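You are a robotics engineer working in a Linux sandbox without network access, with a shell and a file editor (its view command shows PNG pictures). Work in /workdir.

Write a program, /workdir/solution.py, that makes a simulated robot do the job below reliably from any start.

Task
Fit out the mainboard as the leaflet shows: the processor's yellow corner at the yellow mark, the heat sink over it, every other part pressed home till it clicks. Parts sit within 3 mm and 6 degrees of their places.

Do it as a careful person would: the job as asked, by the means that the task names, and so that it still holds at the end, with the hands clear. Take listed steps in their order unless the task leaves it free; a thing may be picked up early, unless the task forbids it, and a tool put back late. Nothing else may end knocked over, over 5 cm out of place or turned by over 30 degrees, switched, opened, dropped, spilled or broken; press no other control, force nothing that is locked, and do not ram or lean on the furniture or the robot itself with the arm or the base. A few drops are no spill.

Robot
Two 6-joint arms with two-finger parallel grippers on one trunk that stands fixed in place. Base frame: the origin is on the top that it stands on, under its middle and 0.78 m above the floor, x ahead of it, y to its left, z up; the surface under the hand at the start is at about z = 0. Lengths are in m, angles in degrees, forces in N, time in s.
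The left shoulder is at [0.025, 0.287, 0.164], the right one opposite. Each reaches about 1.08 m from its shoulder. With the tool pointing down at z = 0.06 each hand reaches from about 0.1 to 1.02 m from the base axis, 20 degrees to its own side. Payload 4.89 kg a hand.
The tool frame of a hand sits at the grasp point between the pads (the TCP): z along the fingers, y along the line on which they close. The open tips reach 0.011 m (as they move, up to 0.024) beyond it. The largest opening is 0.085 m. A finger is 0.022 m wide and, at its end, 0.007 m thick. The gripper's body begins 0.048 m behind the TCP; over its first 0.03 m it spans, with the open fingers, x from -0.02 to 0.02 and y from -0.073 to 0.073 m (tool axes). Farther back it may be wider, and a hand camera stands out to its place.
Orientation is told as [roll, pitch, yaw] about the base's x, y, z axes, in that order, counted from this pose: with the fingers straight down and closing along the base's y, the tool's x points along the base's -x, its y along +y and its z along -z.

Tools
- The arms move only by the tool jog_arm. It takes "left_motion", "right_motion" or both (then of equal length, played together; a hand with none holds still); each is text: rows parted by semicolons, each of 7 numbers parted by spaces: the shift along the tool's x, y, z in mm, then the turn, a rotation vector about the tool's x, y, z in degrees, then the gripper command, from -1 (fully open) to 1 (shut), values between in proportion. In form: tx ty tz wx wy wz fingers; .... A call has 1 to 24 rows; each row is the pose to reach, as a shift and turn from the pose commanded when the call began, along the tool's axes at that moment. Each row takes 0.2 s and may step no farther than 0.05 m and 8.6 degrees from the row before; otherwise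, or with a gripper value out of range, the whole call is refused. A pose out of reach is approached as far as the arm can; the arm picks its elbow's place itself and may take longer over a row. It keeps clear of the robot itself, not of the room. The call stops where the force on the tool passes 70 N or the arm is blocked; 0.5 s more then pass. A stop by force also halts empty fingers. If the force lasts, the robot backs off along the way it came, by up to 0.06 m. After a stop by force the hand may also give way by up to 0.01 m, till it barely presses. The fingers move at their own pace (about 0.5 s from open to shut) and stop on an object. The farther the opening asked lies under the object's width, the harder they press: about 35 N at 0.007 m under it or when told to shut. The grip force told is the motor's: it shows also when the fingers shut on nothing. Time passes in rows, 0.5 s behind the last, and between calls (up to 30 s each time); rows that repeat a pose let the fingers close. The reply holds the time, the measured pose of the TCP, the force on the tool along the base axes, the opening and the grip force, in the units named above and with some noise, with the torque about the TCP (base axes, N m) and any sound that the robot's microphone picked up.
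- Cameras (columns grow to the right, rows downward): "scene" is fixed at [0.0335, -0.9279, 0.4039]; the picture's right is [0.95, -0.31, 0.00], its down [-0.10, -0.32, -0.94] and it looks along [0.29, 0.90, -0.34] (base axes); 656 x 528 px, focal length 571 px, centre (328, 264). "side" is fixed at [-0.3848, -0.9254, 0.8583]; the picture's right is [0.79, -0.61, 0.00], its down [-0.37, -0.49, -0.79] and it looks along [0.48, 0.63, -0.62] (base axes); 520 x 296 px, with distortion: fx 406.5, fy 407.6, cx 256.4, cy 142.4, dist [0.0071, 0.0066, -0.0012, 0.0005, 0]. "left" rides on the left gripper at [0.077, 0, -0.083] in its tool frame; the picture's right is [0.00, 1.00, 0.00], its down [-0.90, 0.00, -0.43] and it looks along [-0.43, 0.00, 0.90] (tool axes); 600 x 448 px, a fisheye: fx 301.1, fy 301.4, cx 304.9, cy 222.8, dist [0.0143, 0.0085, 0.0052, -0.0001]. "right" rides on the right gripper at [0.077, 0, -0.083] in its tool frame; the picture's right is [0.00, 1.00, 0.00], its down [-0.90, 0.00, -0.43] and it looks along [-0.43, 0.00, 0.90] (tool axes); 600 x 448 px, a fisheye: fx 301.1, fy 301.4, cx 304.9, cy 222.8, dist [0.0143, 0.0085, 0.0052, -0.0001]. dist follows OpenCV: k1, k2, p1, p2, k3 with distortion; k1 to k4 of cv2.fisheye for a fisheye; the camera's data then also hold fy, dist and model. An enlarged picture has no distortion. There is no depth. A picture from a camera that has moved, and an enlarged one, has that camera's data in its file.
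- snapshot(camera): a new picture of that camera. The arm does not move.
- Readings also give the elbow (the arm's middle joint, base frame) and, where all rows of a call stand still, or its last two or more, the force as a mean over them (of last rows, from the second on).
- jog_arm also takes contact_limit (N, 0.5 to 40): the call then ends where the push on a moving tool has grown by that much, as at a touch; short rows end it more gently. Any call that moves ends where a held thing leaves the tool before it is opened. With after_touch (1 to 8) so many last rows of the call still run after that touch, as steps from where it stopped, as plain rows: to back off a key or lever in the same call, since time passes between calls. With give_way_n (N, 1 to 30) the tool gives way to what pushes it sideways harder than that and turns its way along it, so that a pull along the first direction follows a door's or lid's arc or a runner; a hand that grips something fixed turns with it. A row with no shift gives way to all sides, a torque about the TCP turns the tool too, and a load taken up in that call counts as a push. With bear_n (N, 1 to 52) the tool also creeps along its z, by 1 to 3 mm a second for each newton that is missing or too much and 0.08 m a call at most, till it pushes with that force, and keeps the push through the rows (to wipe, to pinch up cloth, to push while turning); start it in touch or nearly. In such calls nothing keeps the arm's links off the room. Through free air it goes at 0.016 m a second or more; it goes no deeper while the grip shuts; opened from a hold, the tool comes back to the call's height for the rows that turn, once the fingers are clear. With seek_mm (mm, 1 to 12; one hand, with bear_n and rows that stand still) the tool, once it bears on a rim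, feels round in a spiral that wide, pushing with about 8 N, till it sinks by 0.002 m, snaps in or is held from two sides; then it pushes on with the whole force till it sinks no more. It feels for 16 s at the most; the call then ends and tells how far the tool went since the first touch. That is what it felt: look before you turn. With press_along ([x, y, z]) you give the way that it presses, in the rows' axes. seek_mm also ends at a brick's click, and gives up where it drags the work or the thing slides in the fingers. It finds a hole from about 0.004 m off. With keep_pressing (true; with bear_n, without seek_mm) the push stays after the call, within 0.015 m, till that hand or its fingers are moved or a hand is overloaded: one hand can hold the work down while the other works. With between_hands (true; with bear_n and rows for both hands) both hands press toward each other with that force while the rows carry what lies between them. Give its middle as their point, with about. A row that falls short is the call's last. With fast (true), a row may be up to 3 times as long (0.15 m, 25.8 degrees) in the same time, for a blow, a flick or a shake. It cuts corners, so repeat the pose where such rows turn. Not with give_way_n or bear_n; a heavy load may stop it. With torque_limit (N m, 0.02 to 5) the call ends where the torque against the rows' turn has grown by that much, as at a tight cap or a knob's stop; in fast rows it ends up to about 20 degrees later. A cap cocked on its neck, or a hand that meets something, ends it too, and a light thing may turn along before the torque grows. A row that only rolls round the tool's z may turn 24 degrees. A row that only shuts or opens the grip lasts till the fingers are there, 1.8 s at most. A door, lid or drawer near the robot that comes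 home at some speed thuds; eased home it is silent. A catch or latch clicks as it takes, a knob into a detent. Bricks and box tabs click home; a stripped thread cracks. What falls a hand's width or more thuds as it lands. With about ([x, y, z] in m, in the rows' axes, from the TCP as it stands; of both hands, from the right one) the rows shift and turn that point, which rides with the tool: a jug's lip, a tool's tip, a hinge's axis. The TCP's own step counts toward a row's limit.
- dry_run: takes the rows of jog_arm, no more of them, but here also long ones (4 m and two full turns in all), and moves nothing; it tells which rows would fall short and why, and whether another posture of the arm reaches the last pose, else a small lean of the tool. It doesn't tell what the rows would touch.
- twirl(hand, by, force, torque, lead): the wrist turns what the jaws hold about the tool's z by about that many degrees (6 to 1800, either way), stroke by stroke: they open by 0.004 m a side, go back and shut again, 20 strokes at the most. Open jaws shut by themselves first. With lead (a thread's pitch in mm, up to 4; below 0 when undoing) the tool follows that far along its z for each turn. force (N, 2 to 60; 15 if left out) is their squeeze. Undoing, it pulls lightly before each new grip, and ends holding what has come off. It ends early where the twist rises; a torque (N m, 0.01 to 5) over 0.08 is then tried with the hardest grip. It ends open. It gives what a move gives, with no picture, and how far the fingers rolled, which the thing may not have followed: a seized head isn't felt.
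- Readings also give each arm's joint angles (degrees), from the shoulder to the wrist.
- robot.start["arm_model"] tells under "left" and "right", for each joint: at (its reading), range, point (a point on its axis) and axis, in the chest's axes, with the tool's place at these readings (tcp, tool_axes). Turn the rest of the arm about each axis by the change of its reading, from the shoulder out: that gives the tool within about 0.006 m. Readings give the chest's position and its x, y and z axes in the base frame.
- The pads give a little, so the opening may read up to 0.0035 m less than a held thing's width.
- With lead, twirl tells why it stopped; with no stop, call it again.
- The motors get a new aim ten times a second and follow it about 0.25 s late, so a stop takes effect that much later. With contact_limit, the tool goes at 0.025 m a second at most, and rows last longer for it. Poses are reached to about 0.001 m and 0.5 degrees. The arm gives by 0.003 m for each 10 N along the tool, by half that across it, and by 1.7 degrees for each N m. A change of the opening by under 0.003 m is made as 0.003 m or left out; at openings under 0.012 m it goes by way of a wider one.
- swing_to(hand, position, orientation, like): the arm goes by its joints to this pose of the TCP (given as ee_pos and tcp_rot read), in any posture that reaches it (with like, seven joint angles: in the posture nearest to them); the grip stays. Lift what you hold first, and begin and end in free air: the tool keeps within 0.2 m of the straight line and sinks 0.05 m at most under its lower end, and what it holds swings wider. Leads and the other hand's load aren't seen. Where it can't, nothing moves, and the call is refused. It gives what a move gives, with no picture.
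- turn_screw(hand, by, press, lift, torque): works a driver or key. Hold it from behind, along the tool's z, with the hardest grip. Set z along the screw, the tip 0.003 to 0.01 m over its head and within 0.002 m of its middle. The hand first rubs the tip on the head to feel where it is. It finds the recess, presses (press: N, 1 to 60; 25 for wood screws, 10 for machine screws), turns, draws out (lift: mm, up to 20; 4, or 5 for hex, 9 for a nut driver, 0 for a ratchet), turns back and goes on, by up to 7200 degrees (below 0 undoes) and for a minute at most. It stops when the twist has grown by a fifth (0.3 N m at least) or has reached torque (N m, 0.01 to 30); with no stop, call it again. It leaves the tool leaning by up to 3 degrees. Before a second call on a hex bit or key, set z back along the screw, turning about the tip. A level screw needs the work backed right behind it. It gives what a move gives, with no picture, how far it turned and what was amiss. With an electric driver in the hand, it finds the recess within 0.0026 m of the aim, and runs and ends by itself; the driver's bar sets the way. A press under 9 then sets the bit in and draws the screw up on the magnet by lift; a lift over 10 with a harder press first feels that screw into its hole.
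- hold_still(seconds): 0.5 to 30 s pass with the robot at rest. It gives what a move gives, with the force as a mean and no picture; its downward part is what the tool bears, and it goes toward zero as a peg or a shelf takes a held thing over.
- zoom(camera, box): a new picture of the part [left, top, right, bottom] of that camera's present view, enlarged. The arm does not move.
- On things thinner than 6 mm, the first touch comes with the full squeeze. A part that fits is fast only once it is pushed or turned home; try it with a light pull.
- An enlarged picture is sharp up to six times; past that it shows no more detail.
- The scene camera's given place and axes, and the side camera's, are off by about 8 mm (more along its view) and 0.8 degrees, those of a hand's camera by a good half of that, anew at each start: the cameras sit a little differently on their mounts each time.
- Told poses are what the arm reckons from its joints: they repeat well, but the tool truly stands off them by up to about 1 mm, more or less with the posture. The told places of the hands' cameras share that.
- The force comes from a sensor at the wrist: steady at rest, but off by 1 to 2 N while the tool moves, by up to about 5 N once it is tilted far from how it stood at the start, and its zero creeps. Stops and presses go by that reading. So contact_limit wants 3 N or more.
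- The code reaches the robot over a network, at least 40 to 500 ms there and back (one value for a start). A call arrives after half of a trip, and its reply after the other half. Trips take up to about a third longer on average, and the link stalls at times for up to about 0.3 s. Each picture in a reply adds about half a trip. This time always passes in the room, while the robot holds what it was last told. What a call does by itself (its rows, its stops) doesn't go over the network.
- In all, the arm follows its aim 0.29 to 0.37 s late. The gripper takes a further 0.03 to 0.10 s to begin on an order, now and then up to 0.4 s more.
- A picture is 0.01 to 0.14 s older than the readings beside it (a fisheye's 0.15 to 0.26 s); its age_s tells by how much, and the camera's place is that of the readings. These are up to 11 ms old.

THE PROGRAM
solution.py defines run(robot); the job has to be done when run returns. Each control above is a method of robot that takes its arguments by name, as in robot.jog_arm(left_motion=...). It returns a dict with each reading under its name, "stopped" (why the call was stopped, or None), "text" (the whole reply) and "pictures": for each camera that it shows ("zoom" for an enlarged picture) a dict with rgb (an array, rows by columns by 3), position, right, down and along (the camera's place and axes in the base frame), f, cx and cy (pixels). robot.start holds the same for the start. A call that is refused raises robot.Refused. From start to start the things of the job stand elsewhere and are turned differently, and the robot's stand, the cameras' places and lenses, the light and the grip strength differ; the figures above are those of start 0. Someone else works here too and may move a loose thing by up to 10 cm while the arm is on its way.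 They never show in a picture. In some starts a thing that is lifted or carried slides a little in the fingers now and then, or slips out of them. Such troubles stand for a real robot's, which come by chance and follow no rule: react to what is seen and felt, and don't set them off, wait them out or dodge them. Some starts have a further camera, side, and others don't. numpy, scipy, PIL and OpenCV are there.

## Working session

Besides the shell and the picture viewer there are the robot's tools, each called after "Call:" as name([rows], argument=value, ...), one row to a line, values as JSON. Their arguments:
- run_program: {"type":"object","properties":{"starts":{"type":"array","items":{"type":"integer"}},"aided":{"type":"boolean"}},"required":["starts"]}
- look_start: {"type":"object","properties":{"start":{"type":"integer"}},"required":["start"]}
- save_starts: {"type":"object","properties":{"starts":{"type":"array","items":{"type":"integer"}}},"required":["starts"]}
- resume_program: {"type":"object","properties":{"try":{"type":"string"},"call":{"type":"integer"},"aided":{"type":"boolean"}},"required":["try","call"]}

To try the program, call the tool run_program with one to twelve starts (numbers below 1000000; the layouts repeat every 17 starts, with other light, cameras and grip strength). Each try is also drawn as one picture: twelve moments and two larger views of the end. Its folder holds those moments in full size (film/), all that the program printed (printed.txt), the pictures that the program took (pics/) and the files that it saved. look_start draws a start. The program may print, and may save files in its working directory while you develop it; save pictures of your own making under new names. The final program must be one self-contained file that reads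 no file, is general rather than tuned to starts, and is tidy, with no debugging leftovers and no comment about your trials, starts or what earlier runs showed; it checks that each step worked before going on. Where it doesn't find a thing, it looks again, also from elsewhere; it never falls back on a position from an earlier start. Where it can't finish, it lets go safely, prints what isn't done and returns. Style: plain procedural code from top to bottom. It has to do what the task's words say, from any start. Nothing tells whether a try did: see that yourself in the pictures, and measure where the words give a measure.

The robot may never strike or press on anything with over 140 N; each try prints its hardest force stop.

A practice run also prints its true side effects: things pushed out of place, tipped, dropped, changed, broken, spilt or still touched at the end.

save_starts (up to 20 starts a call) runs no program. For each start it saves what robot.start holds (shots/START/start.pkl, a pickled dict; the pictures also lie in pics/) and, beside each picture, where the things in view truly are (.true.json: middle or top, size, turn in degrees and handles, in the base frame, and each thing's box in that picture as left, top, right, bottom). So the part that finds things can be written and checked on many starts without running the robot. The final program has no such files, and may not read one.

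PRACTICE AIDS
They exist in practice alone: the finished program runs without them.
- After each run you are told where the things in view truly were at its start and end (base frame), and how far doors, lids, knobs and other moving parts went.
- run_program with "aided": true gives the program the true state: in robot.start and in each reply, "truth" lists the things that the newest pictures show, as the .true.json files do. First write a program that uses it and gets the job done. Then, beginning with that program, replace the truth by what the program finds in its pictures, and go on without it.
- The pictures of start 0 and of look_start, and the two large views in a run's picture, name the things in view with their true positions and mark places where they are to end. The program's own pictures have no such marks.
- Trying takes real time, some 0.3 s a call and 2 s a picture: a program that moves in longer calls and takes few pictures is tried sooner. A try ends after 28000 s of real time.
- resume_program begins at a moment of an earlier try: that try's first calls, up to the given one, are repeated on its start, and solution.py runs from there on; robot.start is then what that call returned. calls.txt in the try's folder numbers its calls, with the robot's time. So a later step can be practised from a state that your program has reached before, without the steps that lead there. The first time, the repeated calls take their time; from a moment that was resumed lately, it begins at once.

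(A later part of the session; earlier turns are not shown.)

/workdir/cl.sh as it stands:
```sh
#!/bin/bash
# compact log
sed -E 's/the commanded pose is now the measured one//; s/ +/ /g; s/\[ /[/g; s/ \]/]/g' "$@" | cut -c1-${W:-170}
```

Call:
run_program(starts=[44,45,46,47,48,49,50,53,54,57,59,60], aided=true)

```text
start 44: the program ran to its end; ended at 1919 s after 1142 calls; force stops 0; side effects: none; picture: runs/033_start44/film.png
truly, at the start (base frame, m): processor middle [0.271, -0.211, 0.017], turned -90.0 degrees; round heat sink middle [0.478, -0.197, 0.018], turned -93.0 degrees; chipset heat sink middle [0.248, -0.363, 0.017], turned 73.0 degrees; regulator heat sink middle [0.323, -0.238, 0.02], turned -90.0 degrees; regulator heat sink middle [0.247, -0.445, 0.007], turned -99.0 degrees; coin cell middle [0.272, -0.269, 0.017], turned -90.0 degrees; beeper middle [0.33, -0.197, 0.015], turned -159.0 degrees; red memory stick middle [0.257, 0.256, 0.026], turned -90.0 degrees; red memory stick middle [0.256, 0.229, 0.026], turned -90.0 degrees; red memory stick middle [0.256, 0.202, 0.026], turned -90.0 degrees; red memory stick middle [0.256, 0.175, 0.026], turned -90.0 degrees; push pin middle [0.52, -0.071, 0.007], turned -109.0 degrees; push pin middle [0.104, -0.125, 0.007], turned 149.0 degrees; push pin middle [0.509, -0.021, 0.007], turned 170.0 degrees; push pin middle [0.579, -0.365, 0.007], turned -64.0 degrees; processor fan middle [0.471, -0.334, 0.008], turned -44.0 degrees
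truly, at the end (base frame, m): processor middle [0.395, 0.0, 0.019], turned -90.0 degrees; round heat sink middle [0.396, 0.0, 0.039], turned -90.0 degrees; chipset heat sink middle [0.28, -0.08, 0.023], turned 90.0 degrees; regulator heat sink middle [0.46, 0.026, 0.026], turned -90.0 degrees; regulator heat sink middle [0.46, -0.026, 0.026], turned -90.0 degrees; coin cell middle [0.266, -0.026, 0.019], turned 147.0 degrees; beeper middle [0.304, -0.046, 0.022], turned -19.0 degrees; red memory stick middle [0.39, -0.066, 0.032], turned -90.0 degrees; red memory stick middle [0.39, -0.088, 0.032], turned -90.0 degrees; red memory stick middle [0.39, 0.088, 0.032], turned -90.0 degrees; red memory stick middle [0.39, 0.066, 0.032], turned -90.0 degrees; push pin middle [0.355, -0.04, 0.032], turned -37.0 degrees; push pin middle [0.435, 0.04, 0.032], turned 159.0 degrees; push pin middle [0.355, 0.04, 0.032], turned -113.0 degrees; push pin middle [0.435, -0.04, 0.032], turned -1.0 degrees; processor fan middle [0.396, 0.0, 0.059], turned 0.0 degrees
All parts are fitted.

start 45: the program ran to its end; ended at 1171 s after 625 calls; force stops 0; side effects: none; picture: runs/033_start45/film.png
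truly, at the start (base frame, m): processor middle [0.28, -0.245, 0.017], turned -106.0 degrees; round heat sink middle [0.485, -0.243, 0.018], turned -109.0 degrees; chipset heat sink middle [0.269, -0.392, 0.017], turned -75.0 degrees; regulator heat sink middle [0.321, -0.286, 0.02], turned -106.0 degrees; regulator heat sink middle [0.335, -0.456, 0.011], turned 129.0 degrees; coin cell middle [0.264, -0.301, 0.017], turned -106.0 degrees; beeper middle [0.402, -0.196, 0.007], turned -122.0 degrees; red memory stick middle [0.31, 0.286, 0.026], turned -90.0 degrees; red memory stick middle [0.31, 0.259, 0.026], turned -90.0 degrees; red memory stick middle [0.311, 0.232, 0.026], turned -90.0 degrees; red memory stick middle [0.311, 0.205, 0.026], turned -90.0 degrees; push pin middle [0.193, -0.128, 0.007], turned 139.0 degrees; push pin middle [0.67, -0.24, 0.007], turned 76.0 degrees; push pin middle [0.494, -0.395, 0.007], turned -10.0 degrees; push pin middle [0.316, -0.332, 0.015], turned -91.0 degrees; processor fan middle [0.471, -0.475, 0.008], turned -101.0 degrees
truly, at the end (base frame, m): processor middle [0.396, 0.0, 0.019], turned -90.0 degrees; round heat sink middle [0.485, -0.243, 0.018], turned -109.0 degrees; chipset heat sink middle [0.28, -0.08, 0.023], turned -90.0 degrees; regulator heat sink middle [0.46, 0.026, 0.026], turned -90.0 degrees; regulator heat sink middle [0.46, -0.026, 0.026], turned -90.0 degrees; coin cell middle [0.256, -0.319, 0.018], turned -123.0 degrees; beeper middle [0.304, -0.046, 0.022], turned 116.0 degrees; red memory stick middle [0.31, 0.286, 0.026], turned -90.0 degrees; red memory stick middle [0.31, 0.259, 0.026], turned -90.0 degrees; red memory stick middle [0.311, 0.232, 0.026], turned -90.0 degrees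; red memory stick middle [0.311, 0.205, 0.026], turned -90.0 degrees; push pin middle [0.193, -0.128, 0.007], turned 139.0 degrees; push pin middle [0.67, -0.24, 0.007], turned 76.0 degrees; push pin middle [0.494, -0.395, 0.007], turned -10.0 degrees; push pin middle [0.316, -0.334, 0.015], turned -179.0 degrees; processor fan middle [0.471, -0.475, 0.008], turned -101.0 degrees
Not done: coin cell, memory stick, memory stick, memory stick, memory stick, round heat sink, push pin, push pin, push pin, push pin, fan, yellow card, blue card

start 46: the program ran to its end; ended at 2051 s after 1165 calls; force stops 0; side effects: none; picture: runs/033_start46/film.png
truly, at the start (base frame, m): processor middle [0.23, -0.222, 0.017], turned -90.0 degrees; round heat sink middle [0.434, -0.216, 0.018], turned 90.0 degrees; chipset heat sink middle [0.389, -0.464, 0.009], turned -78.0 degrees; regulator heat sink middle [0.292, -0.203, 0.015], turned -120.0 degrees; regulator heat sink middle [0.374, -0.3, 0.011], turned 152.0 degrees; coin cell middle [0.23, -0.28, 0.017], turned -90.0 degrees; beeper middle [0.316, -0.304, 0.015], turned -106.0 degrees; red memory stick middle [0.184, 0.302, 0.026], turned -88.0 degrees; red memory stick middle [0.185, 0.275, 0.026], turned -88.0 degrees; red memory stick middle [0.186, 0.248, 0.026], turned -88.0 degrees; red memory stick middle [0.186, 0.221, 0.026], turned -88.0 degrees; push pin middle [0.379, -0.357, 0.007], turned -85.0 degrees; push pin middle [0.111, 0.005, 0.007], turned -171.0 degrees; push pin middle [0.158, -0.14, 0.007], turned -76.0 degrees; push pin middle [0.322, -0.243, 0.015], turned -60.0 degrees; processor fan middle [0.545, -0.336, 0.008], turned -140.0 degrees
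truly, at the end (base frame, m): processor middle [0.345, 0.0, 0.019], turned -90.0 degrees; round heat sink middle [0.346, -0.001, 0.039], turned 90.0 degrees; chipset heat sink middle [0.23, -0.08, 0.023], turned -90.0 degrees; regulator heat sink middle [0.41, -0.026, 0.026], turned -90.0 degrees; regulator heat sink middle [0.41, 0.026, 0.026], turned 90.0 degrees; coin cell middle [0.216, -0.026, 0.019], turned -75.0 degrees; beeper middle [0.254, -0.046, 0.022], turned -149.0 degrees; red memory stick middle [0.34, 0.088, 0.032], turned -90.0 degrees; red memory stick middle [0.34, -0.088, 0.032], turned -90.0 degrees; red memory stick middle [0.34, 0.066, 0.032], turned -90.0 degrees; red memory stick middle [0.34, -0.066, 0.032], turned -90.0 degrees; push pin middle [0.385, -0.04, 0.032], turned 55.0 degrees; push pin middle [0.305, -0.04, 0.032], turned -2.0 degrees; push pin middle [0.385, 0.04, 0.032], turned -47.0 degrees; push pin middle [0.305, 0.04, 0.032], turned -2.0 degrees; processor fan middle [0.346, -0.001, 0.059], turned -90.0 degrees
All parts are fitted.

start 47: the program ran to its end; ended at 1145 s after 605 calls; force stops 0; side effects: none; picture: runs/033_start47/film.png
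truly, at the start (base frame, m): processor middle [0.28, -0.272, 0.017], turned -90.0 degrees; round heat sink middle [0.485, -0.295, 0.018], turned -90.0 degrees; chipset heat sink middle [0.132, -0.272, 0.009], turned -67.0 degrees; regulator heat sink middle [0.409, -0.253, 0.013], turned -95.0 degrees; regulator heat sink middle [0.335, -0.406, 0.015], turned 83.0 degrees; coin cell middle [0.28, -0.33, 0.017], turned -90.0 degrees; beeper middle [0.486, -0.501, 0.007], turned 143.0 degrees; red memory stick middle [0.249, 0.262, 0.026], turned -100.0 degrees; red memory stick middle [0.244, 0.235, 0.026], turned -100.0 degrees; red memory stick middle [0.24, 0.209, 0.026], turned -100.0 degrees; red memory stick middle [0.235, 0.182, 0.026], turned -100.0 degrees; push pin middle [0.492, -0.437, 0.007], turned 101.0 degrees; push pin middle [0.251, -0.234, 0.007], turned -92.0 degrees; push pin middle [0.694, -0.347, 0.007], turned 26.0 degrees; push pin middle [0.159, -0.333, 0.007], turned 157.0 degrees; processor fan middle [0.574, -0.356, 0.008], turned 1.0 degrees
truly, at the end (base frame, m): processor middle [0.395, -0.051, 0.019], turned -90.0 degrees; round heat sink middle [0.485, -0.295, 0.018], turned -90.0 degrees; chipset heat sink middle [0.28, -0.13, 0.023], turned -90.0 degrees; regulator heat sink middle [0.46, -0.024, 0.026], turned -90.0 degrees; regulator heat sink middle [0.46, -0.076, 0.026], turned -90.0 degrees; coin cell middle [0.279, -0.337, 0.018], turned -94.0 degrees; beeper middle [0.304, -0.096, 0.022], turned -16.0 degrees; red memory stick middle [0.249, 0.262, 0.026], turned -100.0 degrees; red memory stick middle [0.244, 0.235, 0.026], turned -100.0 degrees; red memory stick middle [0.24, 0.209, 0.026], turned -100.0 degrees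; red memory stick middle [0.235, 0.182, 0.026], turned -100.0 degrees; push pin middle [0.492, -0.437, 0.007], turned 101.0 degrees; push pin middle [0.25, -0.233, 0.007], turned -93.0 degrees; push pin middle [0.694, -0.347, 0.007], turned 26.0 degrees; push pin middle [0.159, -0.333, 0.007], turned 157.0 degrees; processor fan middle [0.574, -0.356, 0.008], turned 1.0 degrees
Not done: coin cell, memory stick, memory stick, memory stick, memory stick, round heat sink, push pin, push pin, push pin, push pin, fan, yellow card, blue card

start 48: the program ran to its end; ended at 1737 s after 1026 calls; force stops 0; side effects: none; picture: runs/033_start48/film.png
truly, at the start (base frame, m): processor middle [0.28, -0.222, 0.017], turned -90.0 degrees; round heat sink middle [0.49, -0.24, 0.018], turned -73.0 degrees; chipset heat sink middle [0.147, -0.216, 0.009], turned 48.0 degrees; regulator heat sink middle [0.388, -0.164, 0.007], turned -142.0 degrees; regulator heat sink middle [0.321, -0.34, 0.015], turned -179.0 degrees; coin cell middle [0.28, -0.28, 0.017], turned -90.0 degrees; beeper middle [0.243, -0.423, 0.007], turned -148.0 degrees; red memory stick middle [0.308, 0.266, 0.026], turned -87.0 degrees; red memory stick middle [0.309, 0.239, 0.026], turned -87.0 degrees; red memory stick middle [0.31, 0.212, 0.026], turned -87.0 degrees; red memory stick middle [0.311, 0.185, 0.026], turned -87.0 degrees; push pin middle [0.179, -0.011, 0.007], turned -115.0 degrees; push pin middle [0.169, -0.329, 0.007], turned -83.0 degrees; push pin middle [0.186, -0.083, 0.007], turned -82.0 degrees; push pin middle [0.289, -0.162, 0.007], turned -157.0 degrees; processor fan middle [0.446, -0.421, 0.008], turned -173.0 degrees
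truly, at the end (base frame, m): processor middle [0.395, 0.0, 0.019], turned -90.0 degrees; round heat sink middle [0.395, 0.0, 0.039], turned -90.0 degrees; chipset heat sink middle [0.28, -0.08, 0.023], turned 90.0 degrees; regulator heat sink middle [0.46, 0.026, 0.026], turned -90.0 degrees; regulator heat sink middle [0.46, -0.026, 0.026], turned -90.0 degrees; coin cell middle [0.266, -0.026, 0.019], turned -98.0 degrees; beeper middle [0.304, -0.046, 0.022], turned 118.0 degrees; red memory stick middle [0.39, -0.088, 0.032], turned -90.0 degrees; red memory stick middle [0.39, -0.066, 0.032], turned -90.0 degrees; red memory stick middle [0.39, 0.088, 0.032], turned -90.0 degrees; red memory stick middle [0.39, 0.065, 0.032], turned -90.0 degrees; push pin middle [0.435, -0.04, 0.032], turned 16.0 degrees; push pin middle [0.435, 0.04, 0.032], turned -69.0 degrees; push pin middle [0.355, 0.04, 0.032], turned -25.0 degrees; push pin middle [0.355, -0.04, 0.032], turned -75.0 degrees; processor fan middle [0.395, 0.0, 0.059], turned -90.0 degrees
All parts are fitted.

start 49: the program ran to its end; ended at 1792 s after 1102 calls; force stops 0; side effects: none; picture: runs/033_start49/film.png
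truly, at the start (base frame, m): processor middle [0.28, -0.222, 0.017], turned -90.0 degrees; round heat sink middle [0.561, -0.25, 0.018], turned -87.0 degrees; chipset heat sink middle [0.21, -0.405, 0.009], turned -2.0 degrees; regulator heat sink middle [0.331, -0.25, 0.02], turned -90.0 degrees; regulator heat sink middle [0.329, -0.426, 0.007], turned 44.0 degrees; coin cell middle [0.28, -0.28, 0.017], turned -90.0 degrees; beeper middle [0.452, -0.471, 0.007], turned -114.0 degrees; red memory stick middle [0.275, 0.272, 0.026], turned -82.0 degrees; red memory stick middle [0.279, 0.245, 0.026], turned -82.0 degrees; red memory stick middle [0.283, 0.218, 0.026], turned -82.0 degrees; red memory stick middle [0.286, 0.192, 0.026], turned -82.0 degrees; push pin middle [0.171, -0.244, 0.007], turned 34.0 degrees; push pin middle [0.434, -0.355, 0.007], turned -169.0 degrees; push pin middle [0.345, -0.167, 0.007], turned 95.0 degrees; push pin middle [0.452, -0.142, 0.014], turned -85.0 degrees; processor fan middle [0.568, -0.385, 0.008], turned -143.0 degrees
truly, at the end (base frame, m): processor middle [0.395, 0.0, 0.019], turned -90.0 degrees; round heat sink middle [0.396, 0.0, 0.039], turned -90.0 degrees; chipset heat sink middle [0.28, -0.08, 0.023], turned 90.0 degrees; regulator heat sink middle [0.46, 0.026, 0.026], turned -90.0 degrees; regulator heat sink middle [0.46, -0.026, 0.026], turned -90.0 degrees; coin cell middle [0.266, -0.026, 0.019], turned -61.0 degrees; beeper middle [0.304, -0.046, 0.022], turned 37.0 degrees; red memory stick middle [0.39, 0.065, 0.032], turned -90.0 degrees; red memory stick middle [0.39, 0.088, 0.032], turned -90.0 degrees; red memory stick middle [0.39, -0.088, 0.032], turned -90.0 degrees; red memory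 stick middle [0.39, -0.066, 0.032], turned -90.0 degrees; push pin middle [0.355, -0.04, 0.032], turned 147.0 degrees; push pin middle [0.435, 0.04, 0.032], turned 134.0 degrees; push pin middle [0.435, -0.04, 0.032], turned -14.0 degrees; push pin middle [0.355, 0.04, 0.032], turned -140.0 degrees; processor fan middle [0.396, 0.0, 0.059], turned -90.0 degrees
All parts are fitted.

start 50: the program ran to its end; ended at 1994 s after 1176 calls; force stops 0; side effects: none; picture: runs/033_start50/film.png
truly, at the start (base frame, m): processor middle [0.28, -0.222, 0.017], turned -90.0 degrees; round heat sink middle [0.563, -0.316, 0.018], turned 81.0 degrees; chipset heat sink middle [0.296, -0.365, 0.017], turned -172.0 degrees; regulator heat sink middle [0.356, -0.317, 0.015], turned 50.0 degrees; regulator heat sink middle [0.392, -0.411, 0.011], turned 59.0 degrees; coin cell middle [0.28, -0.28, 0.017], turned -90.0 degrees; beeper middle [0.191, -0.359, 0.007], turned 68.0 degrees; red memory stick middle [0.295, 0.281, 0.026], turned -96.0 degrees; red memory stick middle [0.292, 0.254, 0.026], turned -96.0 degrees; red memory stick middle [0.289, 0.227, 0.026], turned -96.0 degrees; red memory stick middle [0.286, 0.2, 0.026], turned -96.0 degrees; push pin middle [0.404, -0.368, 0.015], turned 56.0 degrees; push pin middle [0.127, -0.174, 0.007], turned 107.0 degrees; push pin middle [0.322, -0.155, 0.007], turned 75.0 degrees; push pin middle [0.393, -0.478, 0.007], turned 62.0 degrees; processor fan middle [0.655, -0.423, 0.008], turned 169.0 degrees
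truly, at the end (base frame, m): processor middle [0.395, 0.0, 0.019], turned -90.0 degrees; round heat sink middle [0.395, -0.001, 0.039], turned 90.0 degrees; chipset heat sink middle [0.28, -0.08, 0.023], turned -90.0 degrees; regulator heat sink middle [0.46, -0.026, 0.026], turned -90.0 degrees; regulator heat sink middle [0.46, 0.026, 0.026], turned 90.0 degrees; coin cell middle [0.266, -0.026, 0.019], turned -81.0 degrees; beeper middle [0.304, -0.046, 0.022], turned 112.0 degrees; red memory stick middle [0.39, -0.088, 0.032], turned -90.0 degrees; red memory stick middle [0.39, 0.088, 0.032], turned -90.0 degrees; red memory stick middle [0.39, 0.065, 0.032], turned -90.0 degrees; red memory stick middle [0.39, -0.066, 0.032], turned -90.0 degrees; push pin middle [0.355, -0.04, 0.032], turned 9.0 degrees; push pin middle [0.435, -0.04, 0.032], turned 132.0 degrees; push pin middle [0.435, 0.04, 0.032], turned 123.0 degrees; push pin middle [0.355, 0.04, 0.032], turned 96.0 degrees; processor fan middle [0.395, -0.001, 0.059], turned -180.0 degrees
All parts are fitted.

start 53: the program ran to its end; ended at 1990 s after 1060 calls; force stops 0; side effects: none; picture: runs/033_start53/film.png
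truly, at the start (base frame, m): processor middle [0.28, -0.222, 0.017], turned -90.0 degrees; round heat sink middle [0.485, -0.245, 0.018], turned -90.0 degrees; chipset heat sink middle [0.28, -0.35, 0.017], turned -90.0 degrees; regulator heat sink middle [0.341, -0.176, 0.012], turned -65.0 degrees; regulator heat sink middle [0.423, -0.326, 0.011], turned -163.0 degrees; coin cell middle [0.28, -0.28, 0.017], turned -90.0 degrees; beeper middle [0.528, -0.127, 0.007], turned 13.0 degrees; red memory stick middle [0.198, 0.268, 0.026], turned -78.0 degrees; red memory stick middle [0.204, 0.242, 0.026], turned -78.0 degrees; red memory stick middle [0.21, 0.215, 0.026], turned -78.0 degrees; red memory stick middle [0.215, 0.189, 0.026], turned -78.0 degrees; push pin middle [0.335, -0.428, 0.007], turned 121.0 degrees; push pin middle [0.43, -0.277, 0.007], turned 177.0 degrees; push pin middle [0.577, -0.356, 0.007], turned 169.0 degrees; push pin middle [0.241, -0.137, 0.017], turned 0.0 degrees; processor fan middle [0.642, -0.23, 0.008], turned 23.0 degrees
truly, at the end (base frame, m): processor middle [0.395, 0.0, 0.019], turned -90.0 degrees; round heat sink middle [0.395, 0.0, 0.039], turned -90.0 degrees; chipset heat sink middle [0.28, -0.08, 0.023], turned -90.0 degrees; regulator heat sink middle [0.46, 0.026, 0.026], turned -90.0 degrees; regulator heat sink middle [0.46, -0.026, 0.026], turned -90.0 degrees; coin cell middle [0.266, -0.026, 0.019], turned -77.0 degrees; beeper middle [0.304, -0.046, 0.022], turned 26.0 degrees; red memory stick middle [0.39, 0.088, 0.032], turned -90.0 degrees; red memory stick middle [0.39, -0.066, 0.032], turned -90.0 degrees; red memory stick middle [0.39, 0.065, 0.032], turned -90.0 degrees; red memory stick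 middle [0.39, -0.088, 0.032], turned -90.0 degrees; push pin middle [0.435, 0.04, 0.033], turned 77.0 degrees; push pin middle [0.355, 0.04, 0.032], turned -99.0 degrees; push pin middle [0.355, -0.04, 0.032], turned 95.0 degrees; push pin middle [0.435, -0.04, 0.032], turned 133.0 degrees; processor fan middle [0.395, 0.0, 0.059], turned 90.0 degrees
All parts are fitted.

start 54: the program ran to its end; ended at 1917 s after 1083 calls; force stops 0; side effects: none; picture: runs/033_start54/film.png
truly, at the start (base frame, m): processor middle [0.28, -0.272, 0.017], turned -90.0 degrees; round heat sink middle [0.504, -0.301, 0.018], turned -54.0 degrees; chipset heat sink middle [0.127, -0.291, 0.009], turned 59.0 degrees; regulator heat sink middle [0.324, -0.223, 0.007], turned -1.0 degrees; regulator heat sink middle [0.331, -0.38, 0.02], turned -90.0 degrees; coin cell middle [0.28, -0.33, 0.017], turned -90.0 degrees; beeper middle [0.167, -0.374, 0.007], turned 23.0 degrees; red memory stick middle [0.233, 0.239, 0.026], turned -78.0 degrees; red memory stick middle [0.238, 0.213, 0.026], turned -78.0 degrees; red memory stick middle [0.244, 0.186, 0.026], turned -78.0 degrees; red memory stick middle [0.249, 0.16, 0.026], turned -78.0 degrees; push pin middle [0.212, -0.287, 0.007], turned 150.0 degrees; push pin middle [0.521, -0.409, 0.007], turned 104.0 degrees; push pin middle [0.446, -0.415, 0.007], turned 47.0 degrees; push pin middle [0.334, -0.275, 0.015], turned 115.0 degrees; processor fan middle [0.396, -0.514, 0.008], turned -127.0 degrees
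truly, at the end (base frame, m): processor middle [0.396, -0.05, 0.019], turned -90.0 degrees; round heat sink middle [0.396, -0.051, 0.039], turned -90.0 degrees; chipset heat sink middle [0.28, -0.13, 0.023], turned 90.0 degrees; regulator heat sink middle [0.46, -0.076, 0.026], turned -90.0 degrees; regulator heat sink middle [0.46, -0.024, 0.026], turned -90.0 degrees; coin cell middle [0.266, -0.076, 0.019], turned -57.0 degrees; beeper middle [0.304, -0.096, 0.022], turned 108.0 degrees; red memory stick middle [0.39, -0.138, 0.032], turned -90.0 degrees; red memory stick middle [0.39, 0.038, 0.032], turned -90.0 degrees; red memory stick middle [0.39, 0.015, 0.032], turned -90.0 degrees; red memory stick middle [0.39, -0.116, 0.032], turned -90.0 degrees; push pin middle [0.355, -0.01, 0.032], turned 103.0 degrees; push pin middle [0.355, -0.09, 0.032], turned 92.0 degrees; push pin middle [0.435, -0.09, 0.032], turned -146.0 degrees; push pin middle [0.435, -0.011, 0.033], turned 64.0 degrees; processor fan middle [0.396, -0.051, 0.059], turned -90.0 degrees
All parts are fitted.

start 57: the program ran to its end; ended at 1095 s after 536 calls; force stops 0; side effects: none; picture: runs/033_start57/film.png
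truly, at the start (base frame, m): processor middle [0.243, -0.289, 0.017], turned -88.0 degrees; round heat sink middle [0.551, -0.248, 0.018], turned -80.0 degrees; chipset heat sink middle [0.2, -0.405, 0.013], turned -180.0 degrees; regulator heat sink middle [0.293, -0.273, 0.015], turned -89.0 degrees; regulator heat sink middle [0.37, -0.437, 0.015], turned 54.0 degrees; coin cell middle [0.245, -0.347, 0.017], turned -88.0 degrees; beeper middle [0.199, -0.207, 0.007], turned -114.0 degrees; red memory stick middle [0.26, 0.251, 0.026], turned -87.0 degrees; red memory stick middle [0.261, 0.224, 0.026], turned -87.0 degrees; red memory stick middle [0.262, 0.197, 0.026], turned -87.0 degrees; red memory stick middle [0.263, 0.17, 0.026], turned -87.0 degrees; push pin middle [0.175, -0.292, 0.007], turned 121.0 degrees; push pin middle [0.107, -0.091, 0.007], turned -170.0 degrees; push pin middle [0.388, -0.219, 0.007], turned 148.0 degrees; push pin middle [0.483, -0.52, 0.007], turned 119.0 degrees; processor fan middle [0.427, -0.299, 0.008], turned 60.0 degrees
truly, at the end (base frame, m): processor middle [0.345, -0.05, 0.019], turned -90.0 degrees; round heat sink middle [0.551, -0.248, 0.018], turned -80.0 degrees; chipset heat sink middle [0.23, -0.13, 0.023], turned -90.0 degrees; regulator heat sink middle [0.41, -0.024, 0.026], turned -90.0 degrees; regulator heat sink middle [0.41, -0.076, 0.026], turned 90.0 degrees; coin cell middle [0.234, -0.096, 0.014], turned -78.0 degrees; beeper middle [0.254, -0.096, 0.022], turned 78.0 degrees; red memory stick middle [0.26, 0.251, 0.026], turned -87.0 degrees; red memory stick middle [0.261, 0.224, 0.026], turned -87.0 degrees; red memory stick middle [0.262, 0.197, 0.026], turned -87.0 degrees; red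 memory stick middle [0.263, 0.17, 0.026], turned -87.0 degrees; push pin middle [0.175, -0.292, 0.007], turned 121.0 degrees; push pin middle [0.107, -0.091, 0.007], turned -170.0 degrees; push pin middle [0.388, -0.219, 0.007], turned 148.0 degrees; push pin middle [0.483, -0.52, 0.007], turned 119.0 degrees; processor fan middle [0.427, -0.299, 0.008], turned 60.0 degrees
Not done: coin cell, memory stick, memory stick, memory stick, memory stick, round heat sink, push pin, push pin, push pin, push pin, fan, yellow card, blue card

start 59: the program did not end by itself; ended at 141 s after 143 calls; force stops 0; side effects: none; picture: runs/033_start59/film.png
truly, at the start (base frame, m): processor middle [0.23, -0.222, 0.017], turned -90.0 degrees; round heat sink middle [0.431, -0.238, 0.018], turned -92.0 degrees; chipset heat sink middle [0.211, -0.394, 0.016], turned -73.0 degrees; regulator heat sink middle [0.298, -0.207, 0.015], turned -151.0 degrees; regulator heat sink middle [0.323, -0.344, 0.015], turned -7.0 degrees; coin cell middle [0.23, -0.28, 0.017], turned -90.0 degrees; beeper middle [0.234, -0.153, 0.007], turned 114.0 degrees; red memory stick middle [0.224, 0.287, 0.026], turned -115.0 degrees; red memory stick middle [0.213, 0.262, 0.026], turned -115.0 degrees; red memory stick middle [0.201, 0.238, 0.026], turned -115.0 degrees; red memory stick middle [0.19, 0.213, 0.026], turned -115.0 degrees; push pin middle [0.039, -0.207, 0.007], turned -52.0 degrees; push pin middle [0.325, -0.459, 0.007], turned 166.0 degrees; push pin middle [0.407, -0.457, 0.007], turned -143.0 degrees; push pin middle [0.481, -0.367, 0.007], turned 100.0 degrees; processor fan middle [0.548, -0.356, 0.008], turned -172.0 degrees
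truly, at the end (base frame, m): processor middle [0.23, -0.222, 0.017], turned -90.0 degrees; round heat sink middle [0.431, -0.238, 0.018], turned -92.0 degrees; chipset heat sink middle [0.211, -0.394, 0.016], turned -73.0 degrees; regulator heat sink middle [0.298, -0.207, 0.015], turned -151.0 degrees; regulator heat sink middle [0.323, -0.344, 0.015], turned -7.0 degrees; coin cell middle [0.23, -0.28, 0.017], turned -90.0 degrees; beeper middle [0.234, -0.153, 0.007], turned 114.0 degrees; red memory stick middle [0.224, 0.287, 0.026], turned -115.0 degrees; red memory stick middle [0.213, 0.262, 0.026], turned -115.0 degrees; red memory stick middle [0.201, 0.238, 0.026], turned -115.0 degrees; red memory stick middle [0.19, 0.213, 0.026], turned -115.0 degrees; push pin middle [0.039, -0.207, 0.007], turned -52.0 degrees; push pin middle [0.325, -0.459, 0.007], turned 166.0 degrees; push pin middle [0.407, -0.457, 0.007], turned -143.0 degrees; push pin middle [0.481, -0.367, 0.007], turned 100.0 degrees; processor fan middle [0.548, -0.356, 0.008], turned -172.0 degrees

start 60: the program ran to its end; ended at 2421 s after 1349 calls; force stops 0; side effects: none; picture: runs/033_start60/film.png
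truly, at the start (base frame, m): processor middle [0.28, -0.243, 0.017], turned -87.0 degrees; round heat sink middle [0.485, -0.233, 0.018], turned -1.0 degrees; chipset heat sink middle [0.297, -0.359, 0.017], turned 173.0 degrees; regulator heat sink middle [0.376, -0.148, 0.013], turned 177.0 degrees; regulator heat sink middle [0.38, -0.255, 0.02], turned 0.0 degrees; coin cell middle [0.284, -0.301, 0.017], turned -87.0 degrees; beeper middle [0.471, -0.347, 0.007], turned 146.0 degrees; red memory stick middle [0.231, 0.252, 0.026], turned -83.0 degrees; red memory stick middle [0.234, 0.226, 0.026], turned -83.0 degrees; red memory stick middle [0.237, 0.199, 0.026], turned -83.0 degrees; red memory stick middle [0.241, 0.172, 0.026], turned -83.0 degrees; push pin middle [0.577, -0.406, 0.007], turned 132.0 degrees; push pin middle [0.189, -0.116, 0.007], turned -61.0 degrees; push pin middle [0.254, -0.203, 0.01], turned 94.0 degrees; push pin middle [0.123, -0.259, 0.007], turned 146.0 degrees; processor fan middle [0.699, -0.243, 0.008], turned 107.0 degrees
truly, at the end (base frame, m): processor middle [0.395, 0.0, 0.019], turned -90.0 degrees; round heat sink middle [0.395, 0.0, 0.039], turned 90.0 degrees; chipset heat sink middle [0.28, -0.08, 0.023], turned -90.0 degrees; regulator heat sink middle [0.46, -0.026, 0.026], turned -90.0 degrees; regulator heat sink middle [0.46, 0.026, 0.026], turned 90.0 degrees; coin cell middle [0.266, -0.026, 0.019], turned -63.0 degrees; beeper middle [0.304, -0.046, 0.022], turned 140.0 degrees; red memory stick middle [0.39, -0.088, 0.032], turned -90.0 degrees; red memory stick middle [0.39, 0.088, 0.032], turned -90.0 degrees; red memory stick middle [0.39, 0.067, 0.032], turned -90.0 degrees; red memory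 stick middle [0.39, -0.066, 0.032], turned -90.0 degrees; push pin middle [0.355, -0.04, 0.032], turned 98.0 degrees; push pin middle [0.435, -0.04, 0.032], turned -19.0 degrees; push pin middle [0.435, 0.04, 0.032], turned 85.0 degrees; push pin middle [0.355, 0.04, 0.032], turned 136.0 degrees; processor fan middle [0.395, 0.0, 0.059], turned -180.0 degrees
All parts are fitted.
```

```bash
cd /workdir; tail -20 runs/033_start59/printed.txt; ls runs/033_start59 | head -20; tail -5 runs/033_start59/log.txt; tail -5 runs/033_start59/calls.txt
```

```text
001_sur.pkl
002_sur.pkl
003_sur.pkl
004_sur.pkl
005_sur.pkl
006_sur.pkl
007_sur.pkl
008_sur.pkl
009_sur.pkl
010_sur.pkl
011_sur.pkl
012_sur.pkl
013_sur.pkl
014_sur.pkl
015_sur.pkl
016_sur.pkl
017_sur.pkl
018_sur.pkl
019_sur.pkl
020_sur.pkl
[57] note green 0.34302625
[91] mount [-1.68  0.85  1.55 -0.37  0.34 -0.31] 1448 0.06 0.73
[91] fingers [ 0.29 -0.41  0.25] 0.74
[140] mount [ 1.49 -2.9  -3.91 -0.03  0.54 -0.35] 1529 0.05 0.5
[140] fingers [ 0.34  0.01 -0.19] 0.81
139 138.4 s jog_arm
140 138.5 s zoom
141 138.7 s dry_run
142 140.4 s jog_arm
143 140.4 s zoom
```

```bash
cd /workdir; for s in 45 47 57; do echo "#### $s"; awk '/DONE beeper/{f=1} f' runs/033_start$s/log.txt | ./cl.sh | head -48; done
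```

```text
#### 45
[653] note DONE beeper
[662] 062_close_coincell 2 [1.45, 1.43, 1.43] at [263.5 -300.4 16.5] up [0. -0. 1.] x [0.94 -0.33 -0.] TRUE- [0.5 -0.6 0.5] tilt 0
[662] == PLAN coin cell left (1, 0, 1) cost 2.76 to board [-129. -26. 17. 0. 0. 165.] cpu 107
[682] 063_pre_coincell moved [0.2 0.3 -0.1 0. 0.1 0.] score 0.79 TRUE- [0.3 -1. 0.5] tilt 0
[688] down [265.6 -300.6 40.1] F [-0.3 0.1 0.] w 34.0 
[689] shut [265.6 -300.6 40.] F [-0.4 0.7 -0.2] w 0.0 
[692] note TROUBLE coin cell missed
[714] 064_close_coincell 2 [1.16, 1.0, 0.98] at [256.8 -316. 9.3] up [-0.02 0.04 1.] x [-0.72 0.69 -0.05] TRUE- [0.2 -1. 0.7] tilt 0
[726] 065_close_coincell 2 [1.21, 1.21, 1.08] at [256.9 -316. 9.3] up [-0.01 0.02 1.] x [0.49 -0.87 0.02] TRUE- [0.1 -1. 0.7] tilt 0
[738] 066_close_tray 2 [0.84, 0.84, 0.84] at [304.6 -322.1 8.6] up [-0. -0. 1.] x [0.96 -0.27 0.]
[748] 067_close_coincell 2 [1.1, 1.02, 1.0] at [257. -315.8 9.3] up [0.06 0.03 1.] x [0.69 0.72 -0.07] TRUE- [0. -1.2 0.7] tilt 0
[760] 068_close_coincell 2 [1.14, 1.14, 1.06] at [256.9 -315.9 9.4] up [0.05 0.02 1.] x [-0.89 -0.46 0.05] TRUE- [0.1 -1.1 0.6] tilt 0
[760] note no move coin cell
[798] 069_close_coincell 2 [1.19, 1.16, 1.14] at [256.8 -316. 9.4] up [0.01 0.01 1.] x [-0.93 -0.36 0.01] TRUE- [0.2 -1. 0.6] tilt 0
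[798] == PLAN coin cell left (1, 0, 0) cost 3.11 to board [-129. -26. 17. 0. 0. 75.] cpu 151
[818] 070_pre_coincell moved [0.4 -0.3 0. 0. -0. 0.] score 0.88 TRUE- [-0.2 -0.7 0.6] tilt 0
[824] down [259.1 -315.9 33.3] F [0.1 0.5 0.3] w 34.0 
[825] shut [257.9 -316.2 35.] F [-3.7 3.7 5.5] w 3.2 
[829] note TROUBLE coin cell missed
[850] find coin cell [0.02, 0.01, 0.0]
[850] 071_close_coincell 2 [0.02, 0.01, 0.0] at [257.2 -316.3 9.4] up [0.01 0.01 1.] x [0.54 0.84 -0.01] TRUE- [-1.2 -2.7 8.6] tilt 90
[850] note searching coin cell 0
[874] find coin cell [0.04, 0.03, 0.0]
[874] note searching coin cell 1
[888] find coin cell [0.42, 0.42, 0.39]
[888] 076_close_coincell 3 [0.42, 0.42, 0.39] at [340. -415.6 14.7] up [0.38 -0.19 0.91] x [0.81 -0.4 -0.42] TRUE- [-84. 96.6 3.3] tilt 90
[900] find coin cell [0.1, 0.1, 0.08]
[900] 077_close_coincell 2 [0.1, 0.1, 0.08] at [340. -415.6 14.7] up [0.38 -0.19 0.91] x [0.81 -0.4 -0.42] TRUE- [-84. 96.6 3.3] tilt 90
[900] find coin cell [0.38, 0.37, 0.36]
[900] 078_close_coincell 3 [0.38, 0.37, 0.36] at [352. -377.7 18.9] up [0.57 -0.22 0.79] x [0.82 0.19 -0.54] TRUE- [-96. 58.7 -0.9] tilt 90
[911] 079_close_coincell 2 [0.56, 0.5, 0.49] at [344.4 -414.2 20.2] up [-0.1 0.41 0.91] x [-0.22 0.88 -0.42] TRUE- [-88.4 95.2 -2.2] tilt 90
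[920] find coin cell [0.29, 0.25, 0.23]
[920] 080_close_coincell 2 [0.29, 0.25, 0.23] at [344.4 -414.2 20.2] up [-0.1 0.41 0.91] x [0.22 -0.88 0.42] TRUE- [-88.4 95.2 -2.2] tilt 90
[920] find coin cell [0.32, 0.32, 0.31]
[920] note searching coin cell 2
[1027] find coin cell [0.02, 0.02, 0.0]
[1027] note searching coin cell 3
[1124] find coin cell [0.38, 0.33, 0.32]
[1124] 103_close_coincell 22 [0.38, 0.33, 0.32] at [722.5 -498.8 5.7] up [0.34 0.25 0.91] x [0.73 0.54 -0.42] TRUE- [-466.5 179.8 12.3] tilt 90
[1152] find coin cell [0.21, 0.21, 0.19]
[1152] 104_close_coincell 2 [0.21, 0.21, 0.19] at [722.5 -498.8 5.7] up [0.34 0.25 0.91] x [0.73 0.54 -0.42] TRUE- [-466.5 179.8 12.3] tilt 90
[1152] find coin cell [0.31, 0.31, 0.31]
#### 47
[779] note DONE beeper
[794] 068_close_coincell 2 [1.47, 1.47, 1.47] at [279.8 -330.2 16.3] up [-0. -0. 1.] x [1. -0.1 0.] TRUE- [0.2 0.2 0.7] tilt 0
[794] == PLAN coin cell left (1, 0, 1) cost 2.76 to board [-129. -26. 17. 0. 0. 90.] cpu 114
[821] 069_pre_coincell moved [0.1 0.9 -0.2 -0. -0. -0.] score 0.88 TRUE- [0.1 -0.7 0.9] tilt 0
[826] down [279.2 -328.7 39.2] F [0.7 0.3 0.4] w 33.9 
[828] shut [279.2 -328.8 41.] F [0.4 1.4 4.8] w 3.1 
[831] note TROUBLE coin cell missed
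[853] find coin cell [0.07, 0.04, 0.03]
[853] 070_close_coincell 2 [0.07, 0.04, 0.03] at [279.9 -329.3 16.1] up [-0. -0. 1.] x [0.07 1. 0.] TRUE- [-0.9 -7.7 1.9] tilt 90
[864] 071_close_tray 2 [0.96, 0.96, 0.96] at [312.9 -339.1 8.6] up [0. -0. 1.] x [1. 0. -0.]
[877] find coin cell [0.01, 0.01, 0.01]
[877] 072_close_coincell 2 [0.01, 0.01, 0.01] at [267.2 -328.7 16.2] up [-0. 0. 1.] x [0.91 0.41 0.] TRUE- [11.8 -8.3 1.8] tilt 90
[877] note searching coin cell 0
[901] find coin cell [0.12, 0.12, 0.12]
[901] note searching coin cell 1
[928] find coin cell [0.31, 0.31, 0.3]
[928] note searching coin cell 2
[1034] find coin cell [0.03, 0.0, 0.0]
[1034] note searching coin cell 3
[1130] find coin cell [0.32, 0.3, 0.29]
#### 57
[902] note DONE beeper
[912] 082_close_coincell 2 [1.37, 1.35, 1.35] at [245.2 -346.8 16.3] up [0. -0. 1.] x [0.95 0.3 -0.] TRUE- [-0.2 -0.2 0.7] tilt 0
[912] == PLAN coin cell left (1, 0, 1) cost 2.76 to board [-129. -26. 17. -0. -0. -150.] cpu 150
[932] 083_pre_coincell moved [-0.9 -0.1 -0.2 -0. -0. 0.] score 0.71 TRUE- [0.7 -0. 0.9] tilt 0
[937] down [244.2 -346.7 39.4] F [-0.5 0. -0.1] w 34.0 
[938] shut [244.2 -346.7 39.5] F [-0.5 0.5 0.3] w 20.0 
[940] lifted [244. -346.8 64.4] F [-0.4 0.8 -0.9] w 20.0 
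[940] note load 0.4
[945] 085_seat_board moved [-0.5 0.1 -0.1 0. 0. -0.] score 0.60
[945] note slid [0.3 -0. 0.3 0. -0. -0.] 0.19 927
[945] 086_hand_coincell moved [-0.2 -0.1 -0.2 0. -0.1 0.] score 0.16 TRUE- [1.1 0.7 1.4] tilt 4 before TRUE- [0.8 0.5 1.2] tilt 4
[950] !! jog left stopped in row 1 (left hand): the held thing left the tool; [] [216. -76. 60.] []
[952] note put failed something in the way
[952] lost [216.2 -76.3 70.2] F [-0.3 0.8 -0.1] w 0.0 
[952] TEXT: left joints allow a turn about the tool's z of: [260.0, -80.0]
[952] note TROUBLE coin cell something in the way
[952] note searching coin cell 0
[975] 091_close_coincell 4 [1.17, 1.15, 1.15] at [233.6 -96.2 14.2] up [-0. -0. 1.] x [0.49 0.87 0.] TRUE- [0.4 0.2 -0.2] tilt 0
[989] 092_close_coincell 2 [1.07, 1.05, 0.97] at [234. -96.1 13.3] up [0. 0. 1.] x [0.4 0.91 -0.] TRUE- [-0. 0.1 0.7] tilt 0
[989] note no move coin cell
[1024] 093_close_coincell 2 [1.13, 1.09, 1.03] at [233.9 -96.1 12.9] up [-0. -0. 1.] x [-0.88 -0.47 -0.] TRUE- [0.1 0.1 1.1] tilt 0
[1024] note no move coin cell
[1060] 094_close_coincell 2 [1.11, 1.06, 1.04] at [233.8 -96.2 12.9] up [-0. 0. 1.] x [0.53 0.85 -0.] TRUE- [0.2 0.2 1.1] tilt 0
[1060] note no move coin cell
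```

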